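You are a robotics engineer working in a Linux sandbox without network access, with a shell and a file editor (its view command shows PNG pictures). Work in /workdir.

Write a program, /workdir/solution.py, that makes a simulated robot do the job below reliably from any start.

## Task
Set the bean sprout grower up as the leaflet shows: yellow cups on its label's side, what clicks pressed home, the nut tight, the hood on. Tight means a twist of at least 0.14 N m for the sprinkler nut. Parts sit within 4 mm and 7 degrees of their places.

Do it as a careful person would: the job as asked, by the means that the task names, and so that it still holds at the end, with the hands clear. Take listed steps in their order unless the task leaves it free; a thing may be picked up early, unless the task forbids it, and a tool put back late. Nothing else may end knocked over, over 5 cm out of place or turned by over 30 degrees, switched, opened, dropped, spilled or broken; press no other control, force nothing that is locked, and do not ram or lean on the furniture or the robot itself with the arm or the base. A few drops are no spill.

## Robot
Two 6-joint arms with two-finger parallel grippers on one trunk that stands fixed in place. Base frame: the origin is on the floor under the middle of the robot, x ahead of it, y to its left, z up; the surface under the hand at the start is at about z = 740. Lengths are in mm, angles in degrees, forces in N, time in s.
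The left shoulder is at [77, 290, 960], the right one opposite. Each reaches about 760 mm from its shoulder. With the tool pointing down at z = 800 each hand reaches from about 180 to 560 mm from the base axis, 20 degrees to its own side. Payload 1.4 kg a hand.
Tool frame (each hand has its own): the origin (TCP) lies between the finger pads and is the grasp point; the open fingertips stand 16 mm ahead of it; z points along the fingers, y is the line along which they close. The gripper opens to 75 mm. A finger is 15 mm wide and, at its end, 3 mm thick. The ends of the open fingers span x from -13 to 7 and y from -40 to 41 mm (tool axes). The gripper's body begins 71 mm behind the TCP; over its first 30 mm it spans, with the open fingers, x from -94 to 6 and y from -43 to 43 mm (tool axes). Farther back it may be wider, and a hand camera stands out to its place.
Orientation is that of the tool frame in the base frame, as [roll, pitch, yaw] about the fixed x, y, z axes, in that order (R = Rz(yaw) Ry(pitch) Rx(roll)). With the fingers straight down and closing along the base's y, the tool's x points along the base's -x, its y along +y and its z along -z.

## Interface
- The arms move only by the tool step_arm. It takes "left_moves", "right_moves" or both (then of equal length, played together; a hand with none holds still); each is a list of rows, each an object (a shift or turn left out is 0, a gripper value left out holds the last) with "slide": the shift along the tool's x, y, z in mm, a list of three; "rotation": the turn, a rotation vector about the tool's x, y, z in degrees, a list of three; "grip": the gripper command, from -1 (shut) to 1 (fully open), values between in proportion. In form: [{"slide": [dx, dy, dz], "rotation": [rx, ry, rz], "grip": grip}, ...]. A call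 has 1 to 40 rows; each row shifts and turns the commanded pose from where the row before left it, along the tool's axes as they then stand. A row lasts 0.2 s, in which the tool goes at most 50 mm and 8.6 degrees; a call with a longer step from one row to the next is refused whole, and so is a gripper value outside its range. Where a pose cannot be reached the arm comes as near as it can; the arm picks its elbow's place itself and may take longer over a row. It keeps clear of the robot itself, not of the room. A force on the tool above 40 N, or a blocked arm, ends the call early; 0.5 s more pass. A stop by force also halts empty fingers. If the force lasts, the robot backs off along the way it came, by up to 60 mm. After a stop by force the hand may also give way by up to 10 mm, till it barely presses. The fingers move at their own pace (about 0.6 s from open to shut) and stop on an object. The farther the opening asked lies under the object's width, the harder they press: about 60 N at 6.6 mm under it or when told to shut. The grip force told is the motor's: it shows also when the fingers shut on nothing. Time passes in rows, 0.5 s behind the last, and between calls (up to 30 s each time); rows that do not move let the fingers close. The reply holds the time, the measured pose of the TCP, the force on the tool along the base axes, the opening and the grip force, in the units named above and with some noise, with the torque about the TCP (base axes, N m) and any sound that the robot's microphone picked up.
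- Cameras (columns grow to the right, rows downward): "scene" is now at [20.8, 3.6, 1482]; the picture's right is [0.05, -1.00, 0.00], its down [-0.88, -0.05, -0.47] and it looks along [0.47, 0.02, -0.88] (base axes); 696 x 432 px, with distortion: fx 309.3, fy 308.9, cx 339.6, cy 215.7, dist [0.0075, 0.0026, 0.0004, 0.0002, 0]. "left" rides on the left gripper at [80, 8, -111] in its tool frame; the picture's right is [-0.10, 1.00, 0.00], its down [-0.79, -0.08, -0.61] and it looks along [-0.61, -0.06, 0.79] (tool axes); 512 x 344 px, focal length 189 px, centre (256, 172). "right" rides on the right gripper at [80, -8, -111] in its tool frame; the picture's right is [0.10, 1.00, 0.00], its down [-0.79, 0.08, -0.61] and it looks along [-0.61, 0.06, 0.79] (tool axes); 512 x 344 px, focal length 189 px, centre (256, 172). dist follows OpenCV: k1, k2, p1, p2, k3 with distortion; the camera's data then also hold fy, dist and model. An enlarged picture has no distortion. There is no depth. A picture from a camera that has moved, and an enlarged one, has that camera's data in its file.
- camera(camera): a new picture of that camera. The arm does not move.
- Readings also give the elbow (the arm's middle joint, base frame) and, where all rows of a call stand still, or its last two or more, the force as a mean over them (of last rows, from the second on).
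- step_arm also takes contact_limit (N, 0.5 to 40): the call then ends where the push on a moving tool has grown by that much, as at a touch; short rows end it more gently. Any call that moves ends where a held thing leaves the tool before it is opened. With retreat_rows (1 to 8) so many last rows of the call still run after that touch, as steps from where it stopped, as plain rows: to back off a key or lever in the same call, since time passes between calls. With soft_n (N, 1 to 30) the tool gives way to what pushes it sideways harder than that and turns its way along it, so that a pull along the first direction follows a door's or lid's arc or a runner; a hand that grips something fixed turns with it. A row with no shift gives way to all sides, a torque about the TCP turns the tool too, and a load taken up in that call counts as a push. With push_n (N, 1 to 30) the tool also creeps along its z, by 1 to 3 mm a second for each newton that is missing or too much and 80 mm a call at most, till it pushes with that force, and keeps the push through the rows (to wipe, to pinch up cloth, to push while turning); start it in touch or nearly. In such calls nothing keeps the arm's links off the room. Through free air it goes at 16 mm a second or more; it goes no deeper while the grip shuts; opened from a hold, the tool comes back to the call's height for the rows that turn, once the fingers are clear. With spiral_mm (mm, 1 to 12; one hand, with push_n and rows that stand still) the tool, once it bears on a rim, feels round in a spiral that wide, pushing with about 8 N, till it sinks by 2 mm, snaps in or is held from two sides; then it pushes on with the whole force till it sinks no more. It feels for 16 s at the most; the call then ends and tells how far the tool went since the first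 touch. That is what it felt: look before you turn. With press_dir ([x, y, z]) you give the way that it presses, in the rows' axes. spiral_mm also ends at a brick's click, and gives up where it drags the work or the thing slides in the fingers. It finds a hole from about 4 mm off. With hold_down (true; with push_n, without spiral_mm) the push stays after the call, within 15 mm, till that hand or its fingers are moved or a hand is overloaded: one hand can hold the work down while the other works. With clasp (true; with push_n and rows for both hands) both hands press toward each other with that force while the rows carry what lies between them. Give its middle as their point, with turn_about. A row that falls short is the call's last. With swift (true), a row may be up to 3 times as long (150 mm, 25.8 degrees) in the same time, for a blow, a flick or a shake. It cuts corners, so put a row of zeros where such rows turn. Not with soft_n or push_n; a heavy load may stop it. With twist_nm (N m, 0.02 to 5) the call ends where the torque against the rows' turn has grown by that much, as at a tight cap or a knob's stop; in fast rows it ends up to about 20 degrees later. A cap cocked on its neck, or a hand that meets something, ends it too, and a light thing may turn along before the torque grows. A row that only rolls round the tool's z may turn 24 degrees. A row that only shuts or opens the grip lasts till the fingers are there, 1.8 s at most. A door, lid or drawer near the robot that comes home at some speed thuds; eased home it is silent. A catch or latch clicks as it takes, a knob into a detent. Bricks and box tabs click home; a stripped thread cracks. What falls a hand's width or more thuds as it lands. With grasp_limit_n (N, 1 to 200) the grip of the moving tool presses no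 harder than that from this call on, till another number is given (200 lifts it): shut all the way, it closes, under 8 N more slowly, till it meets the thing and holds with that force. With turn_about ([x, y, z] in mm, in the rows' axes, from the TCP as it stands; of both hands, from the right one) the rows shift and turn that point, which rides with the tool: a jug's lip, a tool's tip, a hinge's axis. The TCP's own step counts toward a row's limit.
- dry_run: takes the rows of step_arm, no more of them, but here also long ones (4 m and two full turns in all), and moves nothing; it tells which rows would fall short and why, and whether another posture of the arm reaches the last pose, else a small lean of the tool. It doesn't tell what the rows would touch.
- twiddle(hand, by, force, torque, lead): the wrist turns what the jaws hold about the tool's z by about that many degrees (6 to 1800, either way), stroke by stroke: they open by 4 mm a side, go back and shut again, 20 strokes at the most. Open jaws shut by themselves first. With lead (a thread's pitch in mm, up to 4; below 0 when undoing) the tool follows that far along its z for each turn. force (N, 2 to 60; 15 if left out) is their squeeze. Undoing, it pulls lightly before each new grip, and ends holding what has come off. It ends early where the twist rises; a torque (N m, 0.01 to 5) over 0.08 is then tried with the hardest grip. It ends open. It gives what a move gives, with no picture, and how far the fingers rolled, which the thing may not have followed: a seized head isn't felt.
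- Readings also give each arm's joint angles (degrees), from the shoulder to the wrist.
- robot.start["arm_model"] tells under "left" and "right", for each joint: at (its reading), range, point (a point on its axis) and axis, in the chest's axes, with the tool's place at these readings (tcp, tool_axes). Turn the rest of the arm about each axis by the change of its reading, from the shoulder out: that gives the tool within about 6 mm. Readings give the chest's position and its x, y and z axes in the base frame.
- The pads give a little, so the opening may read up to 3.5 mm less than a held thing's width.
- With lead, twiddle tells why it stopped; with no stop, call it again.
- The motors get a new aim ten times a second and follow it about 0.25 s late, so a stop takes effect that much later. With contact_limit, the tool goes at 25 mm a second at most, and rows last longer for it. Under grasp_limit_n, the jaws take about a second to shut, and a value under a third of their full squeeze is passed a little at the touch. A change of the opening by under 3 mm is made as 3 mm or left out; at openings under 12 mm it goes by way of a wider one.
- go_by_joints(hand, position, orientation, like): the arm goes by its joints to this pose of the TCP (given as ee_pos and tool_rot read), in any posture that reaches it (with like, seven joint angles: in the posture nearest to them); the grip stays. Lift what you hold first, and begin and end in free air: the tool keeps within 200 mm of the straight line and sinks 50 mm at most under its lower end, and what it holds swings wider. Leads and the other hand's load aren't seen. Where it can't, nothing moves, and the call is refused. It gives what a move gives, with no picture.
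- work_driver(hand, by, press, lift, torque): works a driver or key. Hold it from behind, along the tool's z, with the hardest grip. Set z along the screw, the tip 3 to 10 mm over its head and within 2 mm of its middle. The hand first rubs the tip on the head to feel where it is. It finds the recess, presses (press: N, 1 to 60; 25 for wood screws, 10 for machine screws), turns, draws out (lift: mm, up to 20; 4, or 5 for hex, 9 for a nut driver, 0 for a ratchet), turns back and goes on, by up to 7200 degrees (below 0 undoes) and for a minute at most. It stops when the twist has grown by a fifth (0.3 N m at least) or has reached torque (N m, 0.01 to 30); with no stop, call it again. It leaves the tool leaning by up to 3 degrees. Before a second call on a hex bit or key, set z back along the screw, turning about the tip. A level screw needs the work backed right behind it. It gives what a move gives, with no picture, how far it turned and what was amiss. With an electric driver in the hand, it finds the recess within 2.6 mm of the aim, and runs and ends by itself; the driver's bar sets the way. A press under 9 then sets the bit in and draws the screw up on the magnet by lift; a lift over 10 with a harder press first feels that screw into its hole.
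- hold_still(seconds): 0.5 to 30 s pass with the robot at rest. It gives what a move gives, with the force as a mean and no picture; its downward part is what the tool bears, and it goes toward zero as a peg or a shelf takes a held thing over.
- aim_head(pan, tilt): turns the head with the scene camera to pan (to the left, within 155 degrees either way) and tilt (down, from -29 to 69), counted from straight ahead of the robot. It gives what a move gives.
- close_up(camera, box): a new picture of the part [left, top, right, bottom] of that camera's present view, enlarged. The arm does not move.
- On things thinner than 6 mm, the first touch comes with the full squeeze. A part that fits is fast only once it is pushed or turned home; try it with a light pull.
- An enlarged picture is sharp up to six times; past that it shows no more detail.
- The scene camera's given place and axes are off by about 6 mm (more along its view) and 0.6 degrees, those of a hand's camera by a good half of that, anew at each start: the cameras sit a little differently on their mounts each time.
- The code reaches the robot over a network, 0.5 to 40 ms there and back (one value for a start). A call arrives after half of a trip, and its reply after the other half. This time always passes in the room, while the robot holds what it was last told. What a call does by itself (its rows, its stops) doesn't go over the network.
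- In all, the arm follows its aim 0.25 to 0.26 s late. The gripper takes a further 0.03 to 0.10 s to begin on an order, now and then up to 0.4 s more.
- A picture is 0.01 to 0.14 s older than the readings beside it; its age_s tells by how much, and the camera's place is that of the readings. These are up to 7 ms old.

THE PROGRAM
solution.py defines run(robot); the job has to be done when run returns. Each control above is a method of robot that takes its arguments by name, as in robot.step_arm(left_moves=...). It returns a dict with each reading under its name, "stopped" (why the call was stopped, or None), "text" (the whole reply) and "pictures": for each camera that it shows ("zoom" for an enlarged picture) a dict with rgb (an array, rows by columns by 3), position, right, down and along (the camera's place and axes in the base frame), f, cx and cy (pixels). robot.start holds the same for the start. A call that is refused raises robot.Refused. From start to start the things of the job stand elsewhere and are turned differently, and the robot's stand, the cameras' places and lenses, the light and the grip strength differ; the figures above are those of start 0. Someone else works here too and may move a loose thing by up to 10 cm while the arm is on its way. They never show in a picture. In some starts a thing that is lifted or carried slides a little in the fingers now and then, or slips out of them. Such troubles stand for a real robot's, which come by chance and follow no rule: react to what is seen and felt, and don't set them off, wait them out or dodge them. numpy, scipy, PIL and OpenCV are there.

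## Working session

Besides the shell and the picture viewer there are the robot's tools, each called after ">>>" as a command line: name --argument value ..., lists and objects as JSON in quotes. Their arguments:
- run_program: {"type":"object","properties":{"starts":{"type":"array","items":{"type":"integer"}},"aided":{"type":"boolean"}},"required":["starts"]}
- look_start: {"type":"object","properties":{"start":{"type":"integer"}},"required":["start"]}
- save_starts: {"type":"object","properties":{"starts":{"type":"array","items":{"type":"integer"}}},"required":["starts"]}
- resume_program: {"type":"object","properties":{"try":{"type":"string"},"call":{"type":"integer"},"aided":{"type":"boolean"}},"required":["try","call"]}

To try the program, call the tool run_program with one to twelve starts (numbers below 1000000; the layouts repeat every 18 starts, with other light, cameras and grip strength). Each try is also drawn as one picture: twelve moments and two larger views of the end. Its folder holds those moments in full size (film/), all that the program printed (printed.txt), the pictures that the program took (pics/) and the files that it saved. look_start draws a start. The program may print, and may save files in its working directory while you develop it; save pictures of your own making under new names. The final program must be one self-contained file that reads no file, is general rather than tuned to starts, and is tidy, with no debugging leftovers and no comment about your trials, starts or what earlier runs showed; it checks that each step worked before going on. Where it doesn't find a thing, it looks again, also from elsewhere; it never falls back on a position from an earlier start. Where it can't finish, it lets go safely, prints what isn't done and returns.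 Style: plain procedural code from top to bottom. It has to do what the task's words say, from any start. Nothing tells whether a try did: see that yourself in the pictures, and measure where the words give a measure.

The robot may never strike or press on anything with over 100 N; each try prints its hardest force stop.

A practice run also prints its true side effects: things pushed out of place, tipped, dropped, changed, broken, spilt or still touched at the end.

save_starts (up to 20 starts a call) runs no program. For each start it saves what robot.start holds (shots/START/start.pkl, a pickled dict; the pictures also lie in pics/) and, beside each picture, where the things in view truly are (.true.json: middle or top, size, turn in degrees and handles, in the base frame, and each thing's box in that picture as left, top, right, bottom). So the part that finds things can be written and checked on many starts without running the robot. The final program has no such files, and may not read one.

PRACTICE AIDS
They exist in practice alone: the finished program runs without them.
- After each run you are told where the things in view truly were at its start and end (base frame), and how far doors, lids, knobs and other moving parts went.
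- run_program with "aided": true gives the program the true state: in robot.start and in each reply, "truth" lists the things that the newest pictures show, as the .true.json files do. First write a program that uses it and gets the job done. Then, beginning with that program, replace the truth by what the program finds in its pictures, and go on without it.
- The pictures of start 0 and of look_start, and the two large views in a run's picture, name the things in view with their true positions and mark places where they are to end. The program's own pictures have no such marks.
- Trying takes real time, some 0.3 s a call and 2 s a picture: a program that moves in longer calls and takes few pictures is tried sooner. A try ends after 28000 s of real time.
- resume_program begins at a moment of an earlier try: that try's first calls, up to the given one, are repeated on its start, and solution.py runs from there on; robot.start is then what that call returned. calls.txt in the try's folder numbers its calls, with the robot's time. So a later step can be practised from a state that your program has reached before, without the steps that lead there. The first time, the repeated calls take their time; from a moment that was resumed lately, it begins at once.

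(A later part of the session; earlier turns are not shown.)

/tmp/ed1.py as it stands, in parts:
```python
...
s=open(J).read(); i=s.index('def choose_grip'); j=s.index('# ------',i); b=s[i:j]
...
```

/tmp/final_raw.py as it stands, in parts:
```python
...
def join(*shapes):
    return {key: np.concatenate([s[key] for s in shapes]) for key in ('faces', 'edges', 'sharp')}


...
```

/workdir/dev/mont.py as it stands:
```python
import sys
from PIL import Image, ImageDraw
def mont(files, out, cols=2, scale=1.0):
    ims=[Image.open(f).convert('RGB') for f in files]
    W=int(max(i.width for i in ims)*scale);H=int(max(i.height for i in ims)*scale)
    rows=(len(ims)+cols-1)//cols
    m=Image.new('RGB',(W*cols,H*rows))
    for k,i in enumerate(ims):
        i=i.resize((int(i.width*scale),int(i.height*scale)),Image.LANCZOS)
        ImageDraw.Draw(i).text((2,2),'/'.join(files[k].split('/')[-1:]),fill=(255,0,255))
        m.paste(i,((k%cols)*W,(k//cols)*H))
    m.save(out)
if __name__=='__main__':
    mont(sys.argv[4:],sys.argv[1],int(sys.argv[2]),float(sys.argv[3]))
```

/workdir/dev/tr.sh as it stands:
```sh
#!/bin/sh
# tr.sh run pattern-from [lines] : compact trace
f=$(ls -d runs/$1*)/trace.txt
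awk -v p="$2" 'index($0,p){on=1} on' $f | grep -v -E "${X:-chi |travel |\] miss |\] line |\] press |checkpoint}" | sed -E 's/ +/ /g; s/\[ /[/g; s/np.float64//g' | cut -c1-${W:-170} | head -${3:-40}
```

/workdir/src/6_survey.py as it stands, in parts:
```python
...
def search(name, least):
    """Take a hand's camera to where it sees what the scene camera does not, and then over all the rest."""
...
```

View /tmp/m.png

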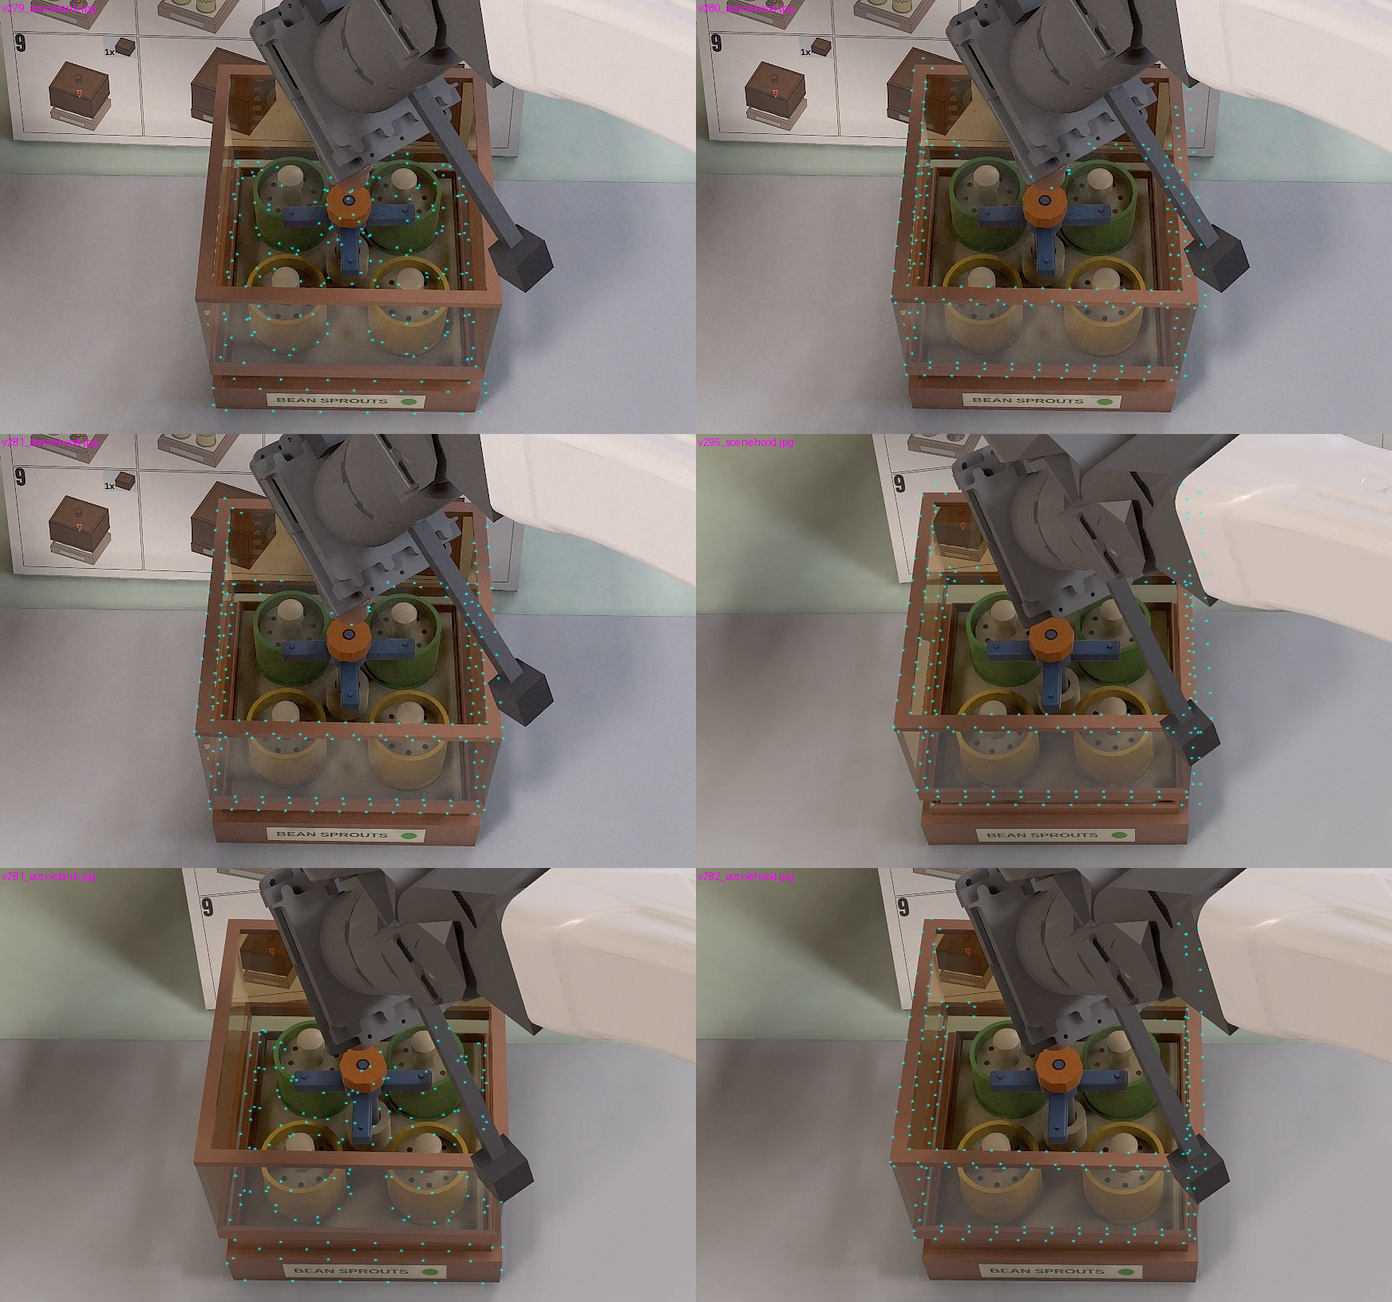

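```bash
cd /workdir && for d in runs/052_start* runs/050_start*; do echo "$d: $(grep -m1 ' board ' $d/trace.txt | sed -E 's/ +/ /g' | cut -d' ' -f5-) | $(grep -m1 ' tank ' $d/trace.txt | sed -E 's/ +/ /g'| cut -d' ' -f5-9) | $(grep -m1 scenetank $d/trace.txt | sed -E 's/ +/ /g' | cut -d' ' -f5-9)"; done; cat dev/env.py; cat dev/h7.py
```

```text
runs/052_start113: 0.69 [417.48 3.86 741.9 ] [ 0.31 -0.17 0.17] | 0.62 [479.81 0.57 748.57] 0.05180017555301219 | 0.51 [-0.9 0.64 -1.99] [-0.
runs/052_start117: 0.77 [362.79 -86.73 741.56] [0.45 1.18 0.37] | 0.57 [431.17 -97.79 748.66] -0.037589803630378796 | 0.53 [ 1.35 0.42 -1.45]
runs/052_start119: 0.75 [454.53 -4.57 747.29] [0.15 0.45 0.05] | 0.58 [529.65 -5.77 749.81] 0.029651979399487133 | 0.55 [ 0.55 2.64 -0.75]
runs/052_start123: 0.69 [475.59 -66.98 747.7 ] [-0.38 0.02 0.09] | 0.60 [529.54 -60.19 749.7 ] | 0.54 [ 0.1 -0.13 -0.39]
runs/052_start127: 0.64 [370.37 -0.13 754.17] [-0.24 -0.05 -0.96] | 0.45 [421.73 2.12 749.13] -0.043037962548082155 | 0.39 [-0.13 -0.81 0.03] [-0.01
runs/052_start128: 0.63 [374.64 48.74 749.34] [ 0.38 -0.32 -0.4 ] | 0.70 [431.1 47.64 748.61] -0.053435838040464236 | 0.55 [-1. -0.57 -1.02] [
runs/052_start131: 0.70 [418.89 -3.25 748.49] [ 0.15 0.24 -0.52] | 0.60 [479.79 -0.14 749.87] 0.028373698051859964 | 0.67 [ 0.36 -0.08 -0.96]
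runs/052_start135: 0.72 [ 377.68 -101.19 764.9 ] [-0.03 -0.13 0.22] | 0.56 [ 430.9 -103.78 748.67] | 0.46 [-0.02 -0.15 -0.23] [-0.01
runs/052_start137: 0.76 [468.88 -10.97 759.85] [-0.24 -0.49 0.21] | 0.58 [529.19 -8.4 751.2 ] | 0.50 [-0.01 0.09 -0. ]
runs/052_start141: 0.73 [462.64 -50.52 750.54] [-0.03 0.23 0.09] | 0.62 [529.77 -49.71 749.81] 0.0013518526665280857 | 0.56 [ 2.31 1.6 -0.46]
runs/052_start145: 0.49 [346.3 5.43 751.68] [-0.13 0.46 0.15] | 0.65 [430.67 6.19 748.7 ] | 0.56 [ 0.01 -0.07 -0.03]
runs/052_start146: 0.58 [372.86 58.26 754.73] [0.37 0.71 0.1 ] | 0.40 [422.66 43.9 748.92] -0.4124260831339083 | 0.36 [ 0.21 -1.14 0.06]
runs/050_start100: 0.72 [466.11 7.53 733.7 ] [0.37 0.36 0.33] | 0.53 [529.46 0.91 749.78] 0.08656156085987361 | 0.54 [ 3.14 1.6 -0.75]
runs/050_start102: 0.72 [418.29 -51.54 748.79] [-0.24 0.07 0.34] | 0.65 [479.85 -50.07 749.88] -0.005327400383041758 | 0.60 [ 0.01 0.18 -0.14]
runs/050_start103: 0.69 [374.36 -5.13 745.34] [-0.3 0.24 -0.11] | 0.56 [431.23 -1.95 750.04] 0.007022259165418325 | 0.48 [ 1.11 -0.37 -0.35]
runs/050_start104: 0.73 [421.95 -48.83 752.42] [ 0.36 -0.18 -0.61] | 0.61 [480.04 -48.29 749.81] -0.012509252465008551 | 0.53 [-0.33 1.14 -0.17] [-0.02
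runs/050_start106: 0.72 [469.94 55.14 742.48] [0.44 0.1 0.4 ] | 0.59 [529.44 47.9 749.77] -0.03895264700131289 | 0.61 [-0.63 0.74 -0.1 ]
runs/050_start107: 0.70 [469.82 41.37 754.92] [-0.2 -0.35 0.47] | 0.66 [529.69 40.73 749.89] -0.03694349399532316 | 0.71 [-0.01 0.02 -0.31] [-0.01
runs/050_start108: 0.65 [425.26 4.23 747.34] [ 0.52 -0.21 -0.29] | 0.59 [479.74 0.73 749.85] -0.029773309010503103 | 0.55 [-0.8 0.78 -1.5 ]
runs/050_start111: 0.62 [368.4 -2.83 753.52] [ 0.24 -0.14 0.25] | 0.63 [431.2 -6.71 748.64] -0.0008576367926857195 | 0.53 [ 0.29 0.41 -0.27]
runs/050_start94: 0.68 [371.4 95.46 751.69] [-0.49 0.26 -0.63] | 0.66 [431.25 104.2 749.05] -0.01586049116263149 | 0.54 [ 0.74 -0.58 -0.51]
runs/050_start96: 0.71 [512.7 0.7 756.46] [-0.07 0.09 0.35] | 0.63 [581.21 -0.4 747.57] 0.03331610026755975 | 0.64 [ 0.68 0.09 -1.19]
runs/050_start97: 0.70 [428.5 -54.25 758.09] [-0.25 -0.6 -0.03] | 0.63 [480.19 -49.45 748.66] -0.004217187406905025 | 0.66 [ 0.31 -0.05 -1.17]
runs/050_start98: 0.64 [372.33 0.4 750.94] [ 0.01 -0.35 0.74] | 0.62 [430.74 -2.88 748.63] 0.05434178983418458 | 0.59 [ 0.17 0.06 -0.42]
import sys
for f in ('src/1_kin.py','src/2_vis.py','src/3_parts.py','dev/tools.py'):
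    s=open('/workdir/'+f).read()
    if f.endswith('2_vis.py'): s=s.replace("    return points[keep], unit(step[keep])","    view['dbg']=index[keep],share[keep]\n    return points[keep], unit(step[keep])")
    exec(s)
exec(open('/workdir/dev/env.py').read())
for f in ('4_arm','5_look','6_survey','7_job'): exec(open('/workdir/src/%s.py'%f).read())
def show(tag,view,items,blockers,score,*more): print('      ',tag,'%.2f'%score,*more)
E=loadfits('runs/050_start108')
for n in (289,299,301,305,309,311,313):
    e=E[n]; view=fitview(e); THINGS.clear()
    for k,(kind,pose,ft) in e['things'].items(): THINGS[k]=dict(name=k,kind=kind,pose=pose,fitted=ft,solids=SOLIDS[kind])
    a=[a for a in e['arms'].values() if a['held']][0]
    tool=lambda arm:a['tool']; grower_view=lambda b:view; scene_view=lambda *x:view
    arm=dict(held=THINGS['hood'],grip=inv(THINGS['hood']['pose'])@a['tool'],width=a['width'])
    print(n)
    try: see_hood(arm)
    except Trouble as t: print(t)
```

```bash
cd /workdir && python3 dev/mont.py /tmp/m.png 2 1 runs/052_start127/v001_* runs/052_start127/v004_* runs/052_start146/v001_* runs/052_start146/v004_*; cat dev/tools.py | head -60; cat dev/s6.py
```

```text
import json,glob,pickle,os,sys
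from PIL import Image, ImageDraw
np.set_printoptions(precision=2,suppress=True,linewidth=200)
def loadpic(path):
    d=json.load(open(path[:-4]+'.json')); d['rgb']=np.array(Image.open(path).convert('RGB')); return d
def loadlog(run):
    L=pickle.load(open(run+'/log.pkl','rb'))
    files=sorted(f for f in glob.glob(run+'/pics/*.png') if not os.path.basename(f).startswith('000'))
    files.sort(key=lambda f:int(os.path.basename(f).split('_')[0]))
    ent=[e for e in L if e['name'] in('camera','close_up')]
    assert len(ent)==len(files),(len(ent),len(files))
    for e,f in zip(ent,files): e['file']=f
    return L,ent
def overlay(view,items,scale=2,gamma=1.0,blockers=None):
    rgb=(255*(view['rgb']/255.)**gamma).astype(np.uint8)
    im=cv2.resize(rgb,None,fx=scale,fy=scale,interpolation=cv2.INTER_CUBIC)
    for shape,T in items:
        p,_=edge_points(view,shape,T,blockers,300)
        for u in (pixels(view,apply(inv(view['pose'])@T,p))+0.5)*scale-0.5:
            cv2.circle(im,tuple(np.round(u*16).astype(int)),10,(0,255,255),-1,cv2.LINE_AA,4)
    return im
def sheet(ims,out,cols=2,labels=None):
    W=max(i.shape[1] for i in ims);H=max(i.shape[0] for i in ims)
    m=Image.new('RGB',(W*cols,H*((len(ims)+cols-1)//cols)))
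    for k,i in enumerate(ims):
        i=Image.fromarray(i)
        if labels: ImageDraw.Draw(i).text((2,2),str(labels[k]),fill=(255,0,255))
        m.paste(i,((k%cols)*W,(k//cols)*H))
    m.save(out)
def ray_z(view,uv,z,T=np.eye(4)):
    C=inv(T)@view['pose']; d=C[:3,:3]@np.r_[(np.array(uv)-view['centre'])/view['f'],1]
    return C[:3,3]+d*(z-C[2,3])/d[2]
def fit_dims(build,par,free,views,Ts,doubt,rounds=(6,5,4,3,3,2,2),blockers=None):
    par=dict(par)
    for span in rounds:
        S=build(**par);rows=[];off=[];wt=[]
        dS=[build(**{**par,k:par[k]+0.01}) for k in free]
        for i,v in enumerate(views):
            p,d=edge_points(v,S,Ts[i],blockers[i] if blockers else None,700);ix,sh=v['dbg']
            C=inv(v['pose'])@Ts[i];seen=apply(C,p);uv,n=edge_normals(v,seen,d@C[:3,:3].T)
            o,w=find_edges(v,uv,n,span)
            pull=v['f']/seen[:,2:]*np.c_[n,-(n*seen[:,:2]).sum(1)/seen[:,2]]@C[:3,:3]
            J=np.zeros((len(p),len(free)+6*len(views)))
            for k,s in enumerate(dS):
                e=s['edges'][ix];J[:,k]=((e[:,0]+sh[:,None]*(e[:,1]-e[:,0])-p)/0.01*pull).sum(1)
            J[:,len(free)+6*i:len(free)+6*i+6]=np.c_[pull,np.radians(np.cross(p,pull))]
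            rows.append(J);off.append(o);wt.append(w)
        J=np.concatenate(rows);o=np.concatenate(off);w0=np.concatenate(wt)
        P=np.diag(1/np.r_[np.full(len(free),1.5),np.tile(doubt,len(views))]**2);x=np.zeros(J.shape[1])
        for width in (.7*span,.4*span,.3*span):
            w=0.3*w0/(1+((o-J@x)/width)**2)**2;H=J.T@(w[:,None]*J)+P;x=np.linalg.solve(H,J.T@(w*o))
        for k,n in enumerate(free): par[n]+=x[k]
        for i in range(len(views)):
            s=x[len(free)+6*i:][:6];Ts[i]=Ts[i]@frame(s[:3],rotmat(s[3:]))
    sd=np.sqrt(np.diag(np.linalg.inv(H)))
    print(' '.join('%s=%.2f(%.2f)'%(n,par[n],sd[k]) for k,n in enumerate(free)),'score %.2f'%np.mean(w0*np.exp(-((o-J@x)/1.2)**2)))
    return par,Ts
CAM={h:frame([80,8*s,-111],Rotation.from_matrix([[-.0975*s,-.787,-.6092],[.9952,-.077*s,-.0597*s],[0,-.6122,.7907]]).as_matrix()) for h,s in SIDE.items()}
def fit_shared(build,par,free,views,group,Ts,doubt,rounds=(6,5,4,3,3,2,2),blockers=None,extra=None,sd0=1.5,priors=None,count=500):
    """views[i] sees the shape build(**par,**extra[i]) at Ts[group[i]]"""
exec(open('/workdir/dev/s0.py').read())
import time
exec(open('src/4_arm.py').read()); exec(open('src/5_look.py').read()); exec(open('src/6_survey.py').read())
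LOG=[];IMS=[];DEV={}
def show(tag,view,items,blockers,score,*more):
    LOG.append(tag)
    if VERB: print('      ',tag,'%.2f'%score,*more)
    if VERB: IMS.append((overlay(view,items,1,0.8,blockers),'%s %.2f'%(tag,score)))
def note(*a): print(*a)
def scene_view(points,margin):
    best=None; LOG.append('pic')
    for t,p,_ in PICS:
        v=make_view(p,SCENE['pose']) if False else dict(f=p['f'],centre=np.array([p['cx'],p['cy']]),size=np.array(p['rgb'].shape[1::-1]))
        seen=apply(inv(SCENE['pose']),points); uv=pixels(v,seen); pad=0.55*margin*v['f']/seen[:,2:]
        if margin==0: ok=t=='tile'; key=-np.abs(uv.mean(0)-v['size']/2).sum()
        else: ok=(uv-pad>0).all() and (uv+pad<v['size']).all(); key=v['f']-0.3*np.abs(uv.mean(0)-v['size']/2).sum()
        if ok and (best is None or key>best[0]): best=key,p
    p=best[1] if best else PICS[0][1]
    if margin and margin<90 and len(points)==1 and p['f']<1000: p=dict(p,rgb=p['rgb']*0)
    return make_view(p,SCENE['pose'])
class R:
    def camera(self,camera): return dict(pictures=dict(scene=PICS[0][1]))
K = {'cup deck': 'deck', 'soybean cup': 'yellow cup', 'mung bean cup': 'green cup', 'bean weight': 'weight', 'sprinkler cross': 'cross','smoked hood': 'hood', 'drain cap': 'cap', 'water pump': 'pump', 'riser pipe': 'riser', 'sprinkler nut': 'nut'}
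VERB='v' in sys.argv
for s in [int(a) for a in sys.argv[1:] if a!='v'] or STARTS:
    PICS,truth=load(s); THINGS.clear(); SCENE.clear(); SCENE['robot']=R(); LOG.clear(); t0=time.time()
    add('robot',frame()); add('table',frame([500,0,TABLE]))
    look_around(); survey(KIT,0.52)
    B=[t for t in truth if t['name']=='riser pipe'][0]['centre']; B=np.array([B[0]-30,B[1]-362,749]); F=frame(B)@inv(THINGS['board']['pose'])
    out=[]
    for t in truth:
        if t['name'] in K and named(K[t['name']]):
            c=min(named(K[t['name']]),key=lambda o:np.linalg.norm(centre(o)-t['centre'])); e=apply(F,centre(c))-t['centre']
            if np.abs(e).max()>3.5 or abs(tilt(c['pose'])-t['tilt'])>5: out.append('%s %s tilt %.0f/%.0f'%(c['name'],e.round(0),tilt(c['pose']),t['tilt']))
    print(s,'board off',(THINGS['board']['pose'][:3,3]-B).round(1),'%.2f'%heading(THINGS['board']['pose']),'tank',((F@THINGS['tank']['pose'])[:3,3]-B).round(1),'%.1f'%heading(F@THINGS['tank']['pose']),'missing',missing(),'pics',LOG.count('pic'),'%.0fs'%(time.time()-t0),'\n    ',out,flush=True)
if VERB: IMS=[x for x in IMS if x[1].split()[0] in os.environ.get("K",x[1]).split()]; sheet([i[97:337,178:518] for i,_ in IMS],"/tmp/a.png",4,[l for _,l in IMS])
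```

View /tmp/m.png

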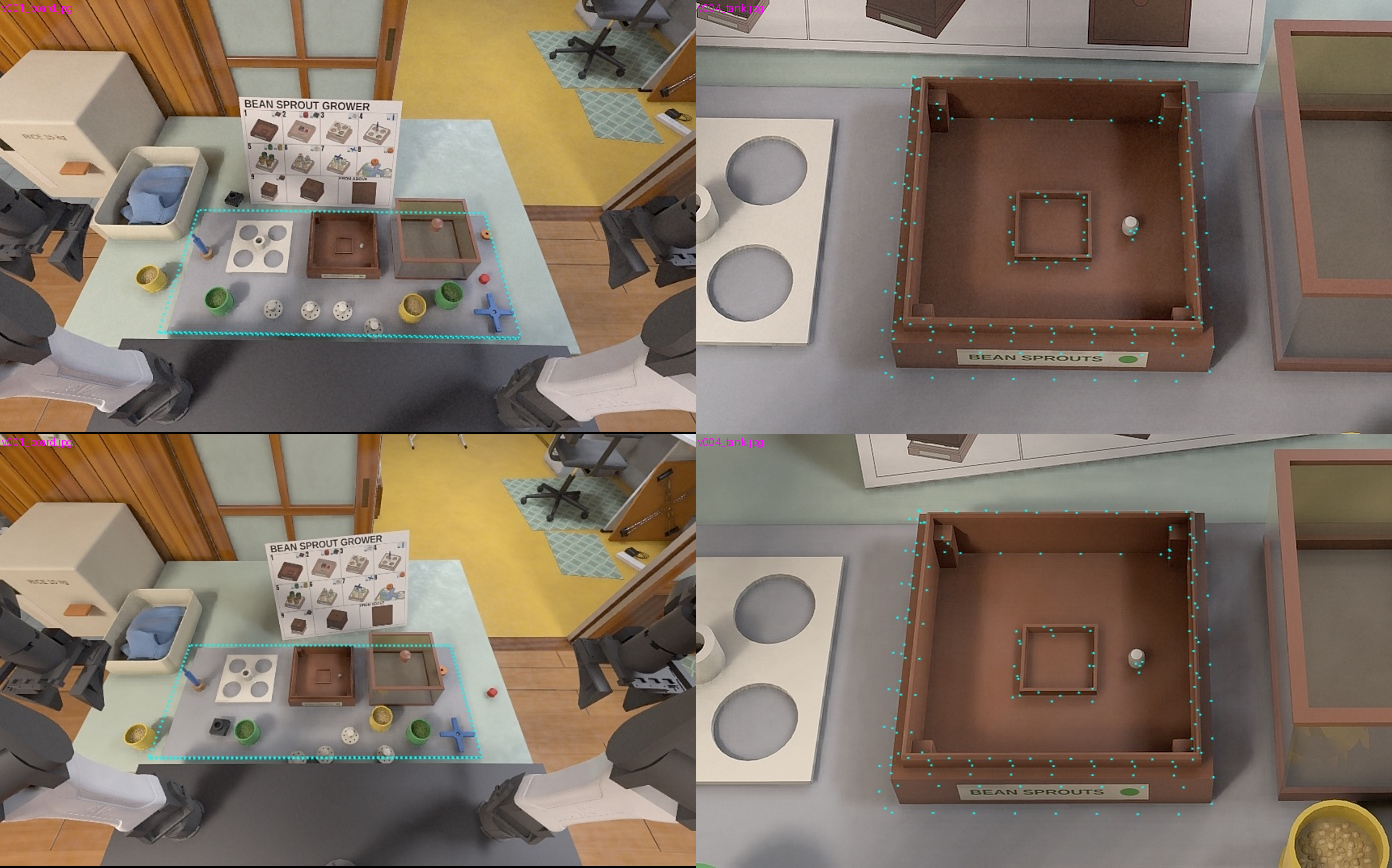

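```bash
cd /workdir && tail -22 runs/052_start127/trace.txt | sed -E 's/ +/ /g; s/np.float64//g' | grep -v -E 'travel|line' | cut -c1-170; f=$(ls runs/052_start127/v*scenehood* | tail -1); g=$(ls runs/052_start127/v*placed* | tail -1); ls runs/052_start127/film | tail -3;  python3 dev/mont.py /tmp/m.png 2 1 $f $g; echo; W=170 sh dev/tr.sh 052_start123 '===== far left cup' 30
```

```text
[952 1637s] v398 scenehood 0.50 [-1.96 2.94 -3.72] [ -6.18 1.3 156.27] [ 1.76 -0.33 89.51]
[952 1637s] v399 scenehood 0.58 [-2.42 -2.33 -6.77] [ -0.95 0.87 153.14] [ 0.99 -1.38 89.62]
[955 1643s] v400 scenetank 0.40 [ 0.1 0.13 -0.02] [ 0.01 -0.01 -0.27]
[955 1643s] v401 scenehood 0.72 [-0.27 -4.59 -6.12] [ 6.37 -2.08 52.88] [-0.59 0.15 90.15]
[957 1645s] v402 scenetank 0.41 [0.08 0.02 0.07] [ 0.02 -0.01 -0.41]
[957 1645s] v403 scenehood 0.74 [ 1.92 -1.51 -2.94] [ 5.87 -1.38 61.65] [-2.2 -0.17 90.5 ]
[959 1647s] v404 scenetank 0.35 [ 0.32 0.16 -0.14] [ 0.01 -0.01 -0.28]
[959 1647s] v405 scenehood 0.77 [-0.36 -0.76 0.53] [ 3.37 -3.52 58.72] [-1.44 -0.13 89.99]
[962 1653s] lowered [2.73 2.97 3.05] [ 1.11 -0.82 0.03] F [-1.3, 0.7, -3.4] w 27.0
[963 1654s] down [ 0.05 0.01 -1.78] [ 0.15 -0.18 -0.01] F [4.2, -1.2, -3.0] w 27.0
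[964 1655s] press 3 [411.07 7.46 921.79]
[965 1657s] press 6 [411.03 8.71 919.54]
[967 1658s] v406 scenetank 0.42 [ 0.62 -0.44 -0.56] [ 0.01 -0.01 -0.62]
[967 1658s] v407 scenehood 0.78 [-3.18 -2.45 1.52] [ 0.64 1.32 30.74] [-0.42 -0.82 89.84]
[967 1658s] misfit ((1.5684238056333726), (-3.616176093718604))
[970 1662s] v408 scenetank 0.39 [ 2.34 -0.09 1.57] [ 0. -0.01 0.28]
[970 1662s] v409 placed 0.45 [-5.41 0.59 -4.75] [ 0. -0.07 -0.83]
[970 1662s] checkpoint hood
09_1196s.png
10_1403s.png
11_1670s.png

[219 363s] ===== far left cup
[219 363s] grip left green cup lean 45 yaw 0 285 cost 97 25 51
[219 363s] grip left green cup lean 45 yaw 295 285 cost 226 153 51
[219 363s] grip right green cup lean 35 yaw 10 30 cost 74 25 42
[219 363s] grip left green cup lean 40 yaw 0 325 cost 305 25 267
[219 363s] grip right green cup lean 30 yaw 0 340 cost 66 25 39
[219 363s] plan left green cup cost 97 lean 45 [439.43 306.83 748.79]
[221 370s] v087 sight 0.63 [-1.15 3.52 -1.22] [0.53 0.5 5.16] [4.41 3.69 2.86 1.07 1.1 2.06]
[225 374s] v088 near 0.64 [-0.61 -1.03 0.11] [1.51 0.47 -6.03]
[227 378s] width 52.8
[229 379s] v089 load 0.65 [0.41 -0.12 1.04] [0.6 0.2 0.58] 52.8 17.7
[231 385s] v090 load 0.67 [-0.08 -0.03 0.21] [0.59 0.07 0.7 ] 52.8 17.2
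[232 385s] v091 sight 0.49 [-0.41 -1.7 -0.17] [-0.69 -0.46 0.25] [3.38 2.77 3.32 0.51 0.65 0.73]
[234 387s] v092 sight 0.45 [1.44 1.15 1.19] [-0.67 -0.31 0.73] [2.78 2.36 2.8 0.46 0.55 0.68]
[235 387s] v093 load 0.67 [-0.02 0.04 0.06] [0.57 0.08 0.63] 52.8 17.2
[235 387s] v094 base 0.57 [-0.05 0.44 0.56] [0.26 0.28 -0.39]
[236 390s] lowered [-1.11 -3.83 -0.41] [-0.42 0.82 -0.61] F [-5.0, 1.8, 0.4] w 52.8
[239 394s] eased [-1.33 -3.83 -1.72] [-0.28 1.13 -0.47] F [0.4, 0.4, 0.6] w 53.1
[240 394s] v095 sight 0.45 [-2.81 -2. -1.11] [-0.42 0.28 -0.73] [2.72 2.33 2.77 0.45 0.55 0.68]
[241 394s] v096 load 0.68 [-0.04 -0.04 -0.03] [0.15 -0.43 0.11] 53.1 6.5
[241 394s] v097 base 0.56 [-1.08 0.77 0.57] [0.46 -0.17 1.03]
[241 394s] centre [-1.74 -1.96 0.09] 39.7 40.5
[247 403s] v098 sight 0.47 [0.75 -0.68 0.18] [-0.59 -0.11 0.25] [2.72 2.33 2.77 0.44 0.54 0.68]
[248 403s] v099 load 0.70 [-0.01 0.02 0.03] [0.11 0.45 0.23] 53.1 6.8
[248 403s] v100 base 0.54 [0.04 0.22 -0.04] [0.52 0.2 0.12]
[248 403s] centre [0.93 -0.92 0.99] 39.7 40.8
[252 407s] v101 sight 0.52 [2.72 2.77 0.73] [-0.21 -0.21 0.36] [2.9 2.41 2.81 0.44 0.54 0.68]
[252 407s] v102 placed 0.72 [0.59 -2.68 0.36] [0.76 -0.06 0.63]
[252 407s] ===== far right cup
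[252 407s] grip right green cup lean 30 yaw 0 340 cost 98 25 70
```

View /tmp/m.png

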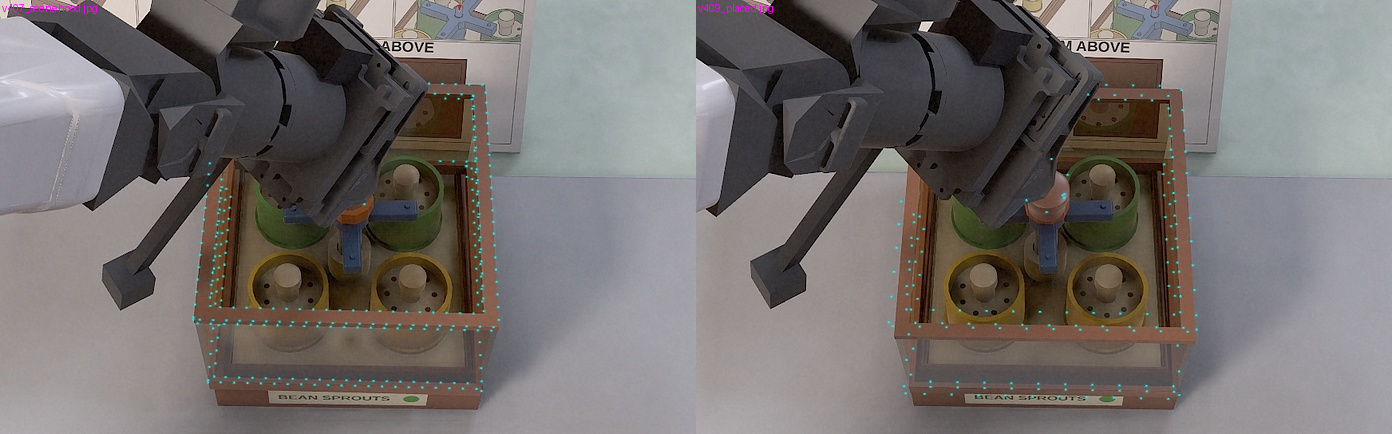

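```bash
cd /workdir && X='chi |travel |\] miss |\] press |checkpoint|grip ' W=150 sh dev/tr.sh 052_start123 '===== far left weight' 95
```

```text
[342 545s] ===== far left weight
[342 545s] plan left weight cost 117 lean 40 [329.09 126.59 749.92]
[346 569s] v145 sight 0.64 [-2.81 0.09 0.7 ] [-0.05 0.77 -3.67] [4.1 3.83 2.61 1.08 1.11 2.05]
[348 572s] v146 near 0.52 [0.38 0.29 -0.09] [2.33 -0.91 -6.47]
[353 578s] width 16.5
[355 580s] v147 load 0.55 [0.83 -0.08 0.37] [0.54 -0.15 0.55] 16.5 28.0
[357 584s] v148 load 0.55 [0.08 -0.04 -0.19] [0.52 -0.02 0.52] 16.5 28.0
[358 584s] v149 load 0.60 [0.11 -0.02 -0.28] [2.12 -0.06 2.35] 16.5 28.0
[359 584s] v150 sight 0.49 [-0.76 0.87 0.06] [-0.19 0.59 -0.01] [3.3 3.41 3.32 0.54 0.55 0.76]
[361 588s] v151 sight 0.45 [0.97 -0.39 -0.55] [-0.15 -0.5 0.28] [2.75 2.62 2.83 0.47 0.49 0.71]
[362 588s] v152 load 0.55 [-0.26 -0.03 0.02] [-0.02 0.68 0.23] 16.5 27.8
[363 588s] v153 load 0.63 [-0.11 -0.02 0.09] [-7.79 0.13 -9.13] 16.5 27.8
[363 588s] v154 base 0.75 [0.93 0.38 -0.56] [0.25 0.22 -0.09]
[363 588s] line [0.26 -2.2 ] gap 7.3
[364 592s] line [0.27 -0.98] gap 6.4
[365 594s] line [-1.45 0.01] gap 8.2
[366 595s] line [1.26 -0.5 ] gap 7.2
[367 597s] line [0.27 -1. ] gap 7.5
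[368 599s] line [-2.05 0.58] gap 9.8
[369 600s] line [-1.39 0.45] gap 9.3
[370 602s] line [0.31 -0.35] gap 8.6
[371 604s] lowered [-0.18 -0.23 13.37] [-1.36 2.23 13.8 ] F [-5.0, 3.7, 2.0] w 16.5
[373 606s] pushed [2. -2.03 16.85] [-1.74 1.91 13.73] F [-5.3, 2.7, -1.4] w 16.5
[374 611s] LAG [-32.23 50.57 70.38 10.76 2.38 6.95] [-32.27 50.16 63.98 24.32 3.3 6.87] ['t: 611.0', 'the left tool went since the first touch: [3.1, 
[374 611s] REPLY step_arm None ['the left tool went since the first touch=[3.1, -4.3, -11.9]']
[375 612s] felt [18.1 -20.23 6.18] [-7.67 -2.4 13.11] F [-4.3, 2.7, -1.2] w 16.5
[376 614s] down [10.68 -13.31 9.71] [-2.64 -2.84 -0.31] F [-2.7, 0.6, -0.2] w 16.5
[377 622s] LAG [-31.25 54.66 68.78 4.71 -5.63 -6.75] [-30.73 51.61 66.61 20.87 -4.96 -7. ] ['t: 621.6', 'the left tool went since the first touch: [13
[377 622s] REPLY step_arm stopped in row 5 (left hand): it sank and bears again, or is held from two sides; the commanded pose is now the measured one
[378 622s] felt [31.47 -35.77 -9.82] [-7.33 -7.73 -1.25] F [-4.0, 2.6, -0.5] w 16.5
[380 625s] eased [31.11 -34.95 -10.75] [-7.05 -7.6 -1.19] F [-3.6, 1.9, -0.4] w 16.5
[381 625s] v155 sight 0.37 [0.03 0.09 0.21] [0.15 0.19 1.01] [2.6 2.41 2.79 0.45 0.5 0.7 ]
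[382 625s] v156 load 0.48 [-3.48 0.88 -3.05] [-0.89 2.29 -1.2 ] 16.5 27.4
[383 625s] v157 load 0.51 [-2.59 -3.14 -3.8 ] [-1.1 2.82 4.14] 16.5 27.4
[383 625s] v158 base 0.22 [0.34 1.77 2.84] [-0.2 -0.03 -0.01]
[383 625s] centre [29.78 -36.96 -9.24] 40.6 40.0
[384 630s] line [-10.35 7.53] gap 15.1
[385 631s] line [-9.68 7.85] gap 14.4
[386 633s] line [-8.2 6.83] gap 14.9
[387 634s] line [-8.18 6.28] gap 14.8
[391 639s] v159 sight 0.40 [1.66 0.77 -0.51] [-0.28 -0.3 0.64] [2.77 2.51 2.81 0.45 0.5 0.71]
[392 639s] v160 load 0.21 [0.56 4.15 0.72] [-0.22 2.04 0.84] 16.5 27.7
[393 639s] v161 load 0.29 [-8.16 7.95 -10.64] [4.88 5.66 5.49] 16.5 27.7
[393 639s] TROUBLE the weight is not seen in the fingers 
[393 639s] ===== far left weight
[405 660s] v162 retank 0.55 [0.08 -0.04 -0.21] 0.024162656266961055
[408 660s] v163 weight 0.69 [356.3 17.66 749.88] tilt 0 depth -7.2 raw 0.69 sup 0.62 col 0.71
[409 660s] v164 weight 0.66 [387.04 -61.32 750.26] tilt 0 depth -6.4 raw 0.66 sup 0.57 col 0.65
[410 660s] v165 weight 0.93 [295.88 -60.96 748.24] tilt 20 depth -8.0 raw 0.93 sup 0.89 col 0.30
[411 660s] v166 weight 0.69 [330.81 123.44 750.21] tilt 0 depth -7.8 raw 0.69 sup 0.62 col 0.75
[411 660s] stock missing [] tank [530, -60, 774] 0; hood [531, -282, 814] 0; deck [530, -60, 804] 0; green cup [571, -22, 809] 0; green cup' [573, -99
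[411 660s] plan right weight cost 119 lean 35 [330.81 123.44 750.21]
[413 694s] v167 sight 0.67 [-2.16 4.35 0.9 ] [0.54 0.53 2.55] [4.01 3.97 2.84 1.09 1.1 2.05]
[415 696s] v168 near 0.59 [-1.1 0.53 0.81] [2.48 -1.54 -6.54]
[417 699s] width 16.5
[419 701s] v169 load 0.53 [0.12 0.24 -0.23] [0.38 -0.42 0.9 ] 16.5 28.3
[420 701s] v170 load 0.63 [0.12 0.39 -0.33] [-5.5 -0.33 -7.68] 16.5 28.3
[422 706s] v171 load 0.60 [0.07 -0.13 0.01] [0.44 -0.07 0.75] 16.5 28.4
[423 706s] v172 sight 0.58 [-0.36 -0.2 -1. ] [0.35 0.09 0.61] [3.19 3.39 2.74 0.54 0.54 0.76]
[425 709s] v173 sight 0.44 [-1.98 1.69 0.34] [0.25 0.55 1.16] [2.76 2.67 2.57 0.48 0.5 0.73]
[426 709s] v174 load 0.61 [0.07 0.01 -0.16] [-0.02 0.05 -0.03] 16.5 28.4
[426 709s] v175 base 0.22 [-0.66 0.44 0.08] [-0. -0.03 0. ]
[426 709s] line [-5.06 2.52] gap 13.0
[427 712s] line [-4.39 1.42] gap 12.9
[428 713s] line [-4.08 1.01] gap 12.9
[429 714s] line [-3.77 0.9 ] gap 13.0
[430 716s] line [-3.42 0.41] gap 13.2
[431 717s] line [-3.13 0.04] gap 13.1
[432 718s] line [-2.8 -0.2] gap 13.1
[433 720s] line [-2.52 -0.41] gap 13.1
[434 721s] line [-1.96 -0.68] gap 13.2
[435 723s] line [-1.56 -0.58] gap 13.2
[436 724s] line [-1.26 -0.68] gap 13.3
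[437 726s] line [-1.06 -0.49] gap 13.3
[439 730s] lowered [0.58 3.91 24.56] [1.91 1.38 -0.28] F [-1.8, -2.1, 3.7] w 16.5
[441 732s] pushed [4.35 5.59 25.25] [2.59 1.18 -0.53] F [4.4, 2.7, 2.0] w 16.5
[442 752s] LAG [32.23 44.53 81.35 4.14 -9.14 -4.71] [30.89 50.18 59.87 33.64 -3.91 -3.42] ['t: 752.3', 'the right tool went since the first touch: [1.
[442 752s] REPLY step_arm None ['the right tool went since the first touch=[1.5, 0.5, -1.3]']
[443 753s] felt [7.15 18.88 9.64] [14.56 -2.54 -3.37] F [1.7, 0.8, 1.9] w 16.5
[444 755s] down [0.53 6.2 9.13] [1.93 0.18 0.15] F [-4.4, -2.1, 0.8] w 16.5
[445 773s] LAG [32.79 46.33 76.57 10.15 -10.18 -3.91] [31.38 53.56 60.43 32.9 -4.63 -2.28] ['t: 773.1', 'the right tool went since the first touch: [1
[445 773s] REPLY step_arm None ['the right tool went since the first touch=[1.5, -0.2, -1.9]']
[446 774s] felt [5.76 17.21 8.19] [11.35 -3.72 -2.9 ] F [0.7, -0.6, 2.0] w 16.5
[448 777s] eased [6.71 17.22 8.19] [11.36 -3.65 -2.94] F [0.0, -0.9, 0.5] w 16.5
[451 779s] v176 sight 0.46 [0.58 -2.41 -0.97] [0.16 0.13 0.29] [2.69 2.61 2.54 0.46 0.49 0.71]
[452 779s] v177 load 0.31 [-1.06 0.04 -1.66] [-0.74 4.29 -1.53] 16.5 27.9
[453 779s] v178 load 0.55 [-2.28 0.15 3.39] [2.53 10.78 2.88] 16.5 27.9
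[453 779s] v179 base 0.18 [0.65 -0.6 2.38] [0.02 -0.03 -0.02]
[453 779s] line [10.74 -2.69] gap 0.8
[454 782s] line [0.72 -1.85] gap 6.0
[455 784s] line [-0.31 -0.53] gap 5.9
[456 785s] lowered [-0.67 -0.08 8.57] [-10.86 0.9 -4.6 ] F [-3.4, -3.0, 0.5] w 16.5
[457 787s] down [0.19 9.33 10.79] [2.35 0. 0.21] F [3.5, 3.0, 1.0] w 16.5
[458 810s] LAG [29.17 48.41 81.32 -3.92 -0.94 2.07] [30.7 41.64 84.39 5.34 -3.46 1.79] ['t: 809.8', 'the right tool went since the first touch: [1.1, 
[458 810s] REPLY step_arm None ['the right tool went since the first touch=[1.1, 2.9, -7.8]']
```

```bash
cd /workdir && cat > dev/felt.py <<'EOF'
import re,glob,sys,collections,numpy as np
st=collections.defaultdict(lambda: collections.Counter())
for f in sorted(sum([glob.glob('runs/%s_start*/trace.txt'%r) for r in sys.argv[1:]],[])):
    step=None; seq=[]
    def flush():
        if not seq: return
        k=step.split()[-1]; st[k]['n']+=1
        nl=sum(s.startswith('lowered') for s in seq); nf=sum(s.startswith('felt') for s in seq)
        st[k]['retry']+=nl>1; st[k]['felt']+=nf>0
        if (nf or nl>1) and k in KINDS: print(f[5:18],step[:14],' '.join(seq)[:230])
    KINDS=__import__('os').environ.get('K','').split()
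    for l in open(f):
        m=re.search(r'===== (.*)',l)
        if m: flush(); step=m.group(1); seq=[]
        m=re.search(r'\] (lowered|pushed|felt|down|eased) \[([^\]]*)\]',l)
        if m and m.group(1)!='down': seq.append('%s(%s)'%(m.group(1) if m.group(1) in('lowered','felt') else m.group(1)[0],' '.join('%.0f'%float(x) for x in m.group(2).split())))
    flush()
for k,c in st.items(): print(k,dict(c))
EOF
K="weight cup" python3 dev/felt.py 049 050 052
```

```text
050_start96/t far right cup lowered(0 0 14) p(1 2 10) felt(9 -4 1) e(8 -6 2)
050_start98/t far left cup lowered(1 1 10) p(2 1 10) felt(-8 -3 0) e(-8 -2 0)
050_start98/t far right cup lowered(-1 0 11) p(-3 1 10) felt(19 -3 3) e(20 -4 4)
052_start113/ far left weigh lowered(-1 0 13) p(-1 -1 14) felt(4 -5 -1) e(4 -5 -1)
052_start119/ near left weig lowered(-1 0 10) p(-1 0 10) felt(6 -5 -2) e(6 -5 -2)
052_start123/ far left weigh lowered(-0 -0 13) p(2 -2 17) felt(18 -20 6) felt(31 -36 -10) e(31 -35 -11)
052_start123/ far left weigh lowered(1 4 25) p(4 6 25) felt(7 19 10) felt(6 17 8) e(7 17 8) lowered(-1 -0 9) felt(12 39 -10) e(13 39 -10)
052_start123/ far left weigh lowered(4 5 23) p(5 5 24) felt(21 17 24) lowered(7 7 24) p(8 8 26) felt(29 18 28) lowered(4 4 24) p(5 4 26) felt(29 18 27) lowered(5 5 20) p(6 5 22) felt(22 16 23) lowered(4 5 23) p(5 6 25) felt(24 18 24) lowered(9 10 23) p(9 12 2
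052_start123/ far left weigh lowered(-0 2 22) p(0 2 23) felt(4 7 1) e(-1 -11 -13)
052_start123/ far left weigh lowered(3 -1 23) p(4 -1 24) felt(30 -0 27) lowered(5 -2 23) p(3 -0 25) felt(33 2 26)
052_start123/ far left weigh lowered(6 3 23) p(6 3 25) felt(32 10 27) lowered(5 4 25) p(6 4 27) felt(39 16 29) lowered(5 1 19) p(5 2 21) felt(30 6 22) lowered(7 6 23) p(7 6 25) felt(29 12 25)
052_start123/ far left weigh lowered(1 -2 23) p(-1 -0 24) felt(3 -6 22) lowered(-1 -3 20) p(-2 -5 21) felt(4 -11 19)
052_start123/ far left weigh lowered(-1 1 21) p(-0 2 23) felt(0 16 24) lowered(-1 3 23) p(-2 3 25) felt(1 17 26) lowered(1 2 24) p(-0 3 26) felt(3 15 27) lowered(-2 4 24) p(-1 4 26) felt(1 17 27) lowered(0 2 23) p(1 2 25) felt(3 14 26) lowered(-2 5 24) p(-1 5
052_start123/ far left weigh lowered(3 1 22) p(3 4 23) felt(27 9 26) lowered(4 -0 22) p(5 -0 24) felt(29 -4 26) lowered(6 -0 21) p(7 1 23) felt(45 7 4) e(46 8 4)
052_start141/ far left cup lowered(0 -1 10) p(-0 -3 9) felt(11 2 1) e(12 1 2)
052_start146/ far left weigh lowered(4 6 16) p(3 6 17) felt(0 5 16) lowered(10 14 15) p(10 14 16) felt(8 11 16) lowered(0 2 5) e(0 0 1)
cup {'n': 99, 'retry': 0, 'felt': 4}
weight {'n': 105, 'retry': 8, 'felt': 12}
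cap {'n': 24, 'retry': 5, 'felt': 5}
pump {'n': 24, 'retry': 2, 'felt': 2}
deck {'n': 25, 'retry': 2, 'felt': 3}
riser {'n': 24, 'retry': 0, 'felt': 18}
cross {'n': 24, 'retry': 8, 'felt': 17}
nut {'n': 24, 'retry': 12, 'felt': 0}
hood {'n': 17, 'retry': 7, 'felt': 1}
```

```bash
cd /workdir && awk '/^\[940 /{on=1} on' runs/052_start146/trace.txt | sed -E 's/ +/ /g; s/np.float64//g' | grep -v -E 'chi |line ' | sed -E 's/stock missing (.*) tank.*(hood[^;]*);.*/stock \1 \2/' | cut -c1-170 | head -44; cat dev/s0.py; ls runs/052_start146/pics | head -8; ls runs/052_start146 | grep -v '^v' | grep -v state
```

```text
[940 1586s] lowered [ 0.79 -0.62 13.98] [-0.05 -0.33 -0.72] F [-1.1, -1.1, -1.9] w 26.8
[940 1586s] TROUBLE the hood does not go on 
[940 1586s] ===== hood
[945 1591s] travel right [ 427.56 -171.52 897.45] len 462 lack 4.0
[950 1604s] travel right [ 230. -480. 1020.] len 394 lack 0.0
[953 1608s] v397 retank 0.34 [ 0.18 -0.21 -0. ] 0.3027368975459006
[954 1608s] v398 retank 0.34 [-1.86 -2.08 0.06] -5.157541341221368
[955 1608s] v399 retank 0.42 [416.64 104.9 -0. ] 13.161170433816512
[955 1608s] search ['hood'] right [ 270. -110. 950.] -137.85025099113113 112.1 290.87
[955 1608s] travel right [ 270. -110. 950.] len 376 lack 0.0
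[958 1615s] v400 hood 0.58 [ 428.69 -171.85 748.95] tilt 0 depth 7.0 raw 0.58 sup 0.53 col 0.81
[958 1615s] stock missing [] tank [838, 156, 774] 0; deck [838, 156, 804] 0; green cup [885, 128, 809] 0; green cup' [866, 203, 809] 0; cross [838, 157, 862] 0; riser [83
[958 1615s] plan left hood cost inf lean 35 [ 428.69 -171.85 748.95]
[958 1615s] move left hood inf None None
[958 1615s] move right hood inf None None
[958 1615s] TROUBLE no hand can take the hood 
[958 1615s] ===== hood
[962 1620s] travel right [ 230. -480. 1020.] len 380 lack 0.0
[965 1624s] v401 retank 0.40 [-0. 0.05 0. ] 0.03429089234691851
[966 1624s] v402 retank 0.34 [-430.32 -8.39 1.25] -12.009966139712782
[967 1624s] v403 retank 0.00 [-153.19 -274.05 0. ] -36.00000000000001
[968 1624s] v404 retank 0.19 [-223.9 -11.86 -4.52] 4.575705731983211
[969 1624s] v405 hood 0.56 [ 430.66 -169.74 749.21] tilt 0 depth -14.7 raw 0.56 sup 0.52 col 0.91
[971 1624s] stock missing [] tank [838, 156, 774] 0; deck [838, 156, 804] 0; green cup [885, 128, 809] 0; green cup' [866, 203, 809] 0; cross [838, 157, 862] 0; riser [83
[971 1624s] plan left hood cost inf lean 35 [ 430.66 -169.74 749.21]
[971 1624s] move left hood inf None None
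[971 1624s] move right hood inf None None
[971 1624s] TROUBLE no hand can take the hood 
[971 1624s] ===== hood
[977 1632s] v406 retank 0.37 [ 0. -0. -0.] 0.0008858697881670707
[978 1632s] v407 retank 0.32 [-431.6 -8.66 -0.06] -17.806058788768098
[979 1632s] v408 retank 0.00 [-153.35 -274.01 0. ] -36.0
[980 1632s] v409 retank 0.17 [-215.5 -4.51 0.02] 4.257299644989715
[981 1632s] v410 hood 0.57 [ 430.69 -169.75 749.17] tilt 0 depth -14.7 raw 0.57 sup 0.52 col 0.91
[983 1632s] stock missing [] tank [838, 156, 774] 0; deck [838, 156, 804] 0; green cup [885, 128, 809] 0; green cup' [866, 203, 809] 0; cross [838, 157, 862] 0; riser [83
[983 1632s] plan left hood cost inf lean 35 [ 430.69 -169.75 749.17]
[983 1632s] move left hood inf None None
[983 1632s] move right hood inf None None
[983 1632s] TROUBLE no hand can take the hood 
[983 1632s] ===== hood
[989 1640s] v411 retank 0.37 [-0. 0. -0.] -0.0022672376133634486
[990 1640s] v412 retank 0.33 [-431.89 -8.47 -0.09] -17.543291152529317
[991 1640s] v413 retank 0.00 [-153.35 -274. 0. ] -36.0
[992 1640s] v414 retank 0.17 [-220.55 -11.9 -1.45] 4.73680708404526
exec(open('/workdir/dev/env.py').read())
STARTS=(0,2,3,4,6,7,9,14,15,16,17)
def load(s):
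    L,ent=loadlog('runs/007_start%d'%s)
    pics=[(e['tag'],loadpic(e['file']),e.get('P')) for e in ent if e['args'].get('camera')=='scene']
    return pics,ent[0]['r']['truth']
def ground(view, uv, z):
    rays = np.c_[(np.asarray(uv) - view['centre']) / view['f'], np.ones(len(uv))] @ view['pose'][:3, :3].T
    return view['pose'][:3, 3] + rays * (z - view['pose'][2, 3]) / np.minimum(rays[:, 2:], -1e-3)
000_left.json
000_left.png
000_right.json
000_right.png
000_scene.json
000_scene.png
010_scene.json
010_scene.png
calls.txt
film
film.png
fits.pkl
lag.txt
pics
printed.txt
solution.py
trace.txt
```

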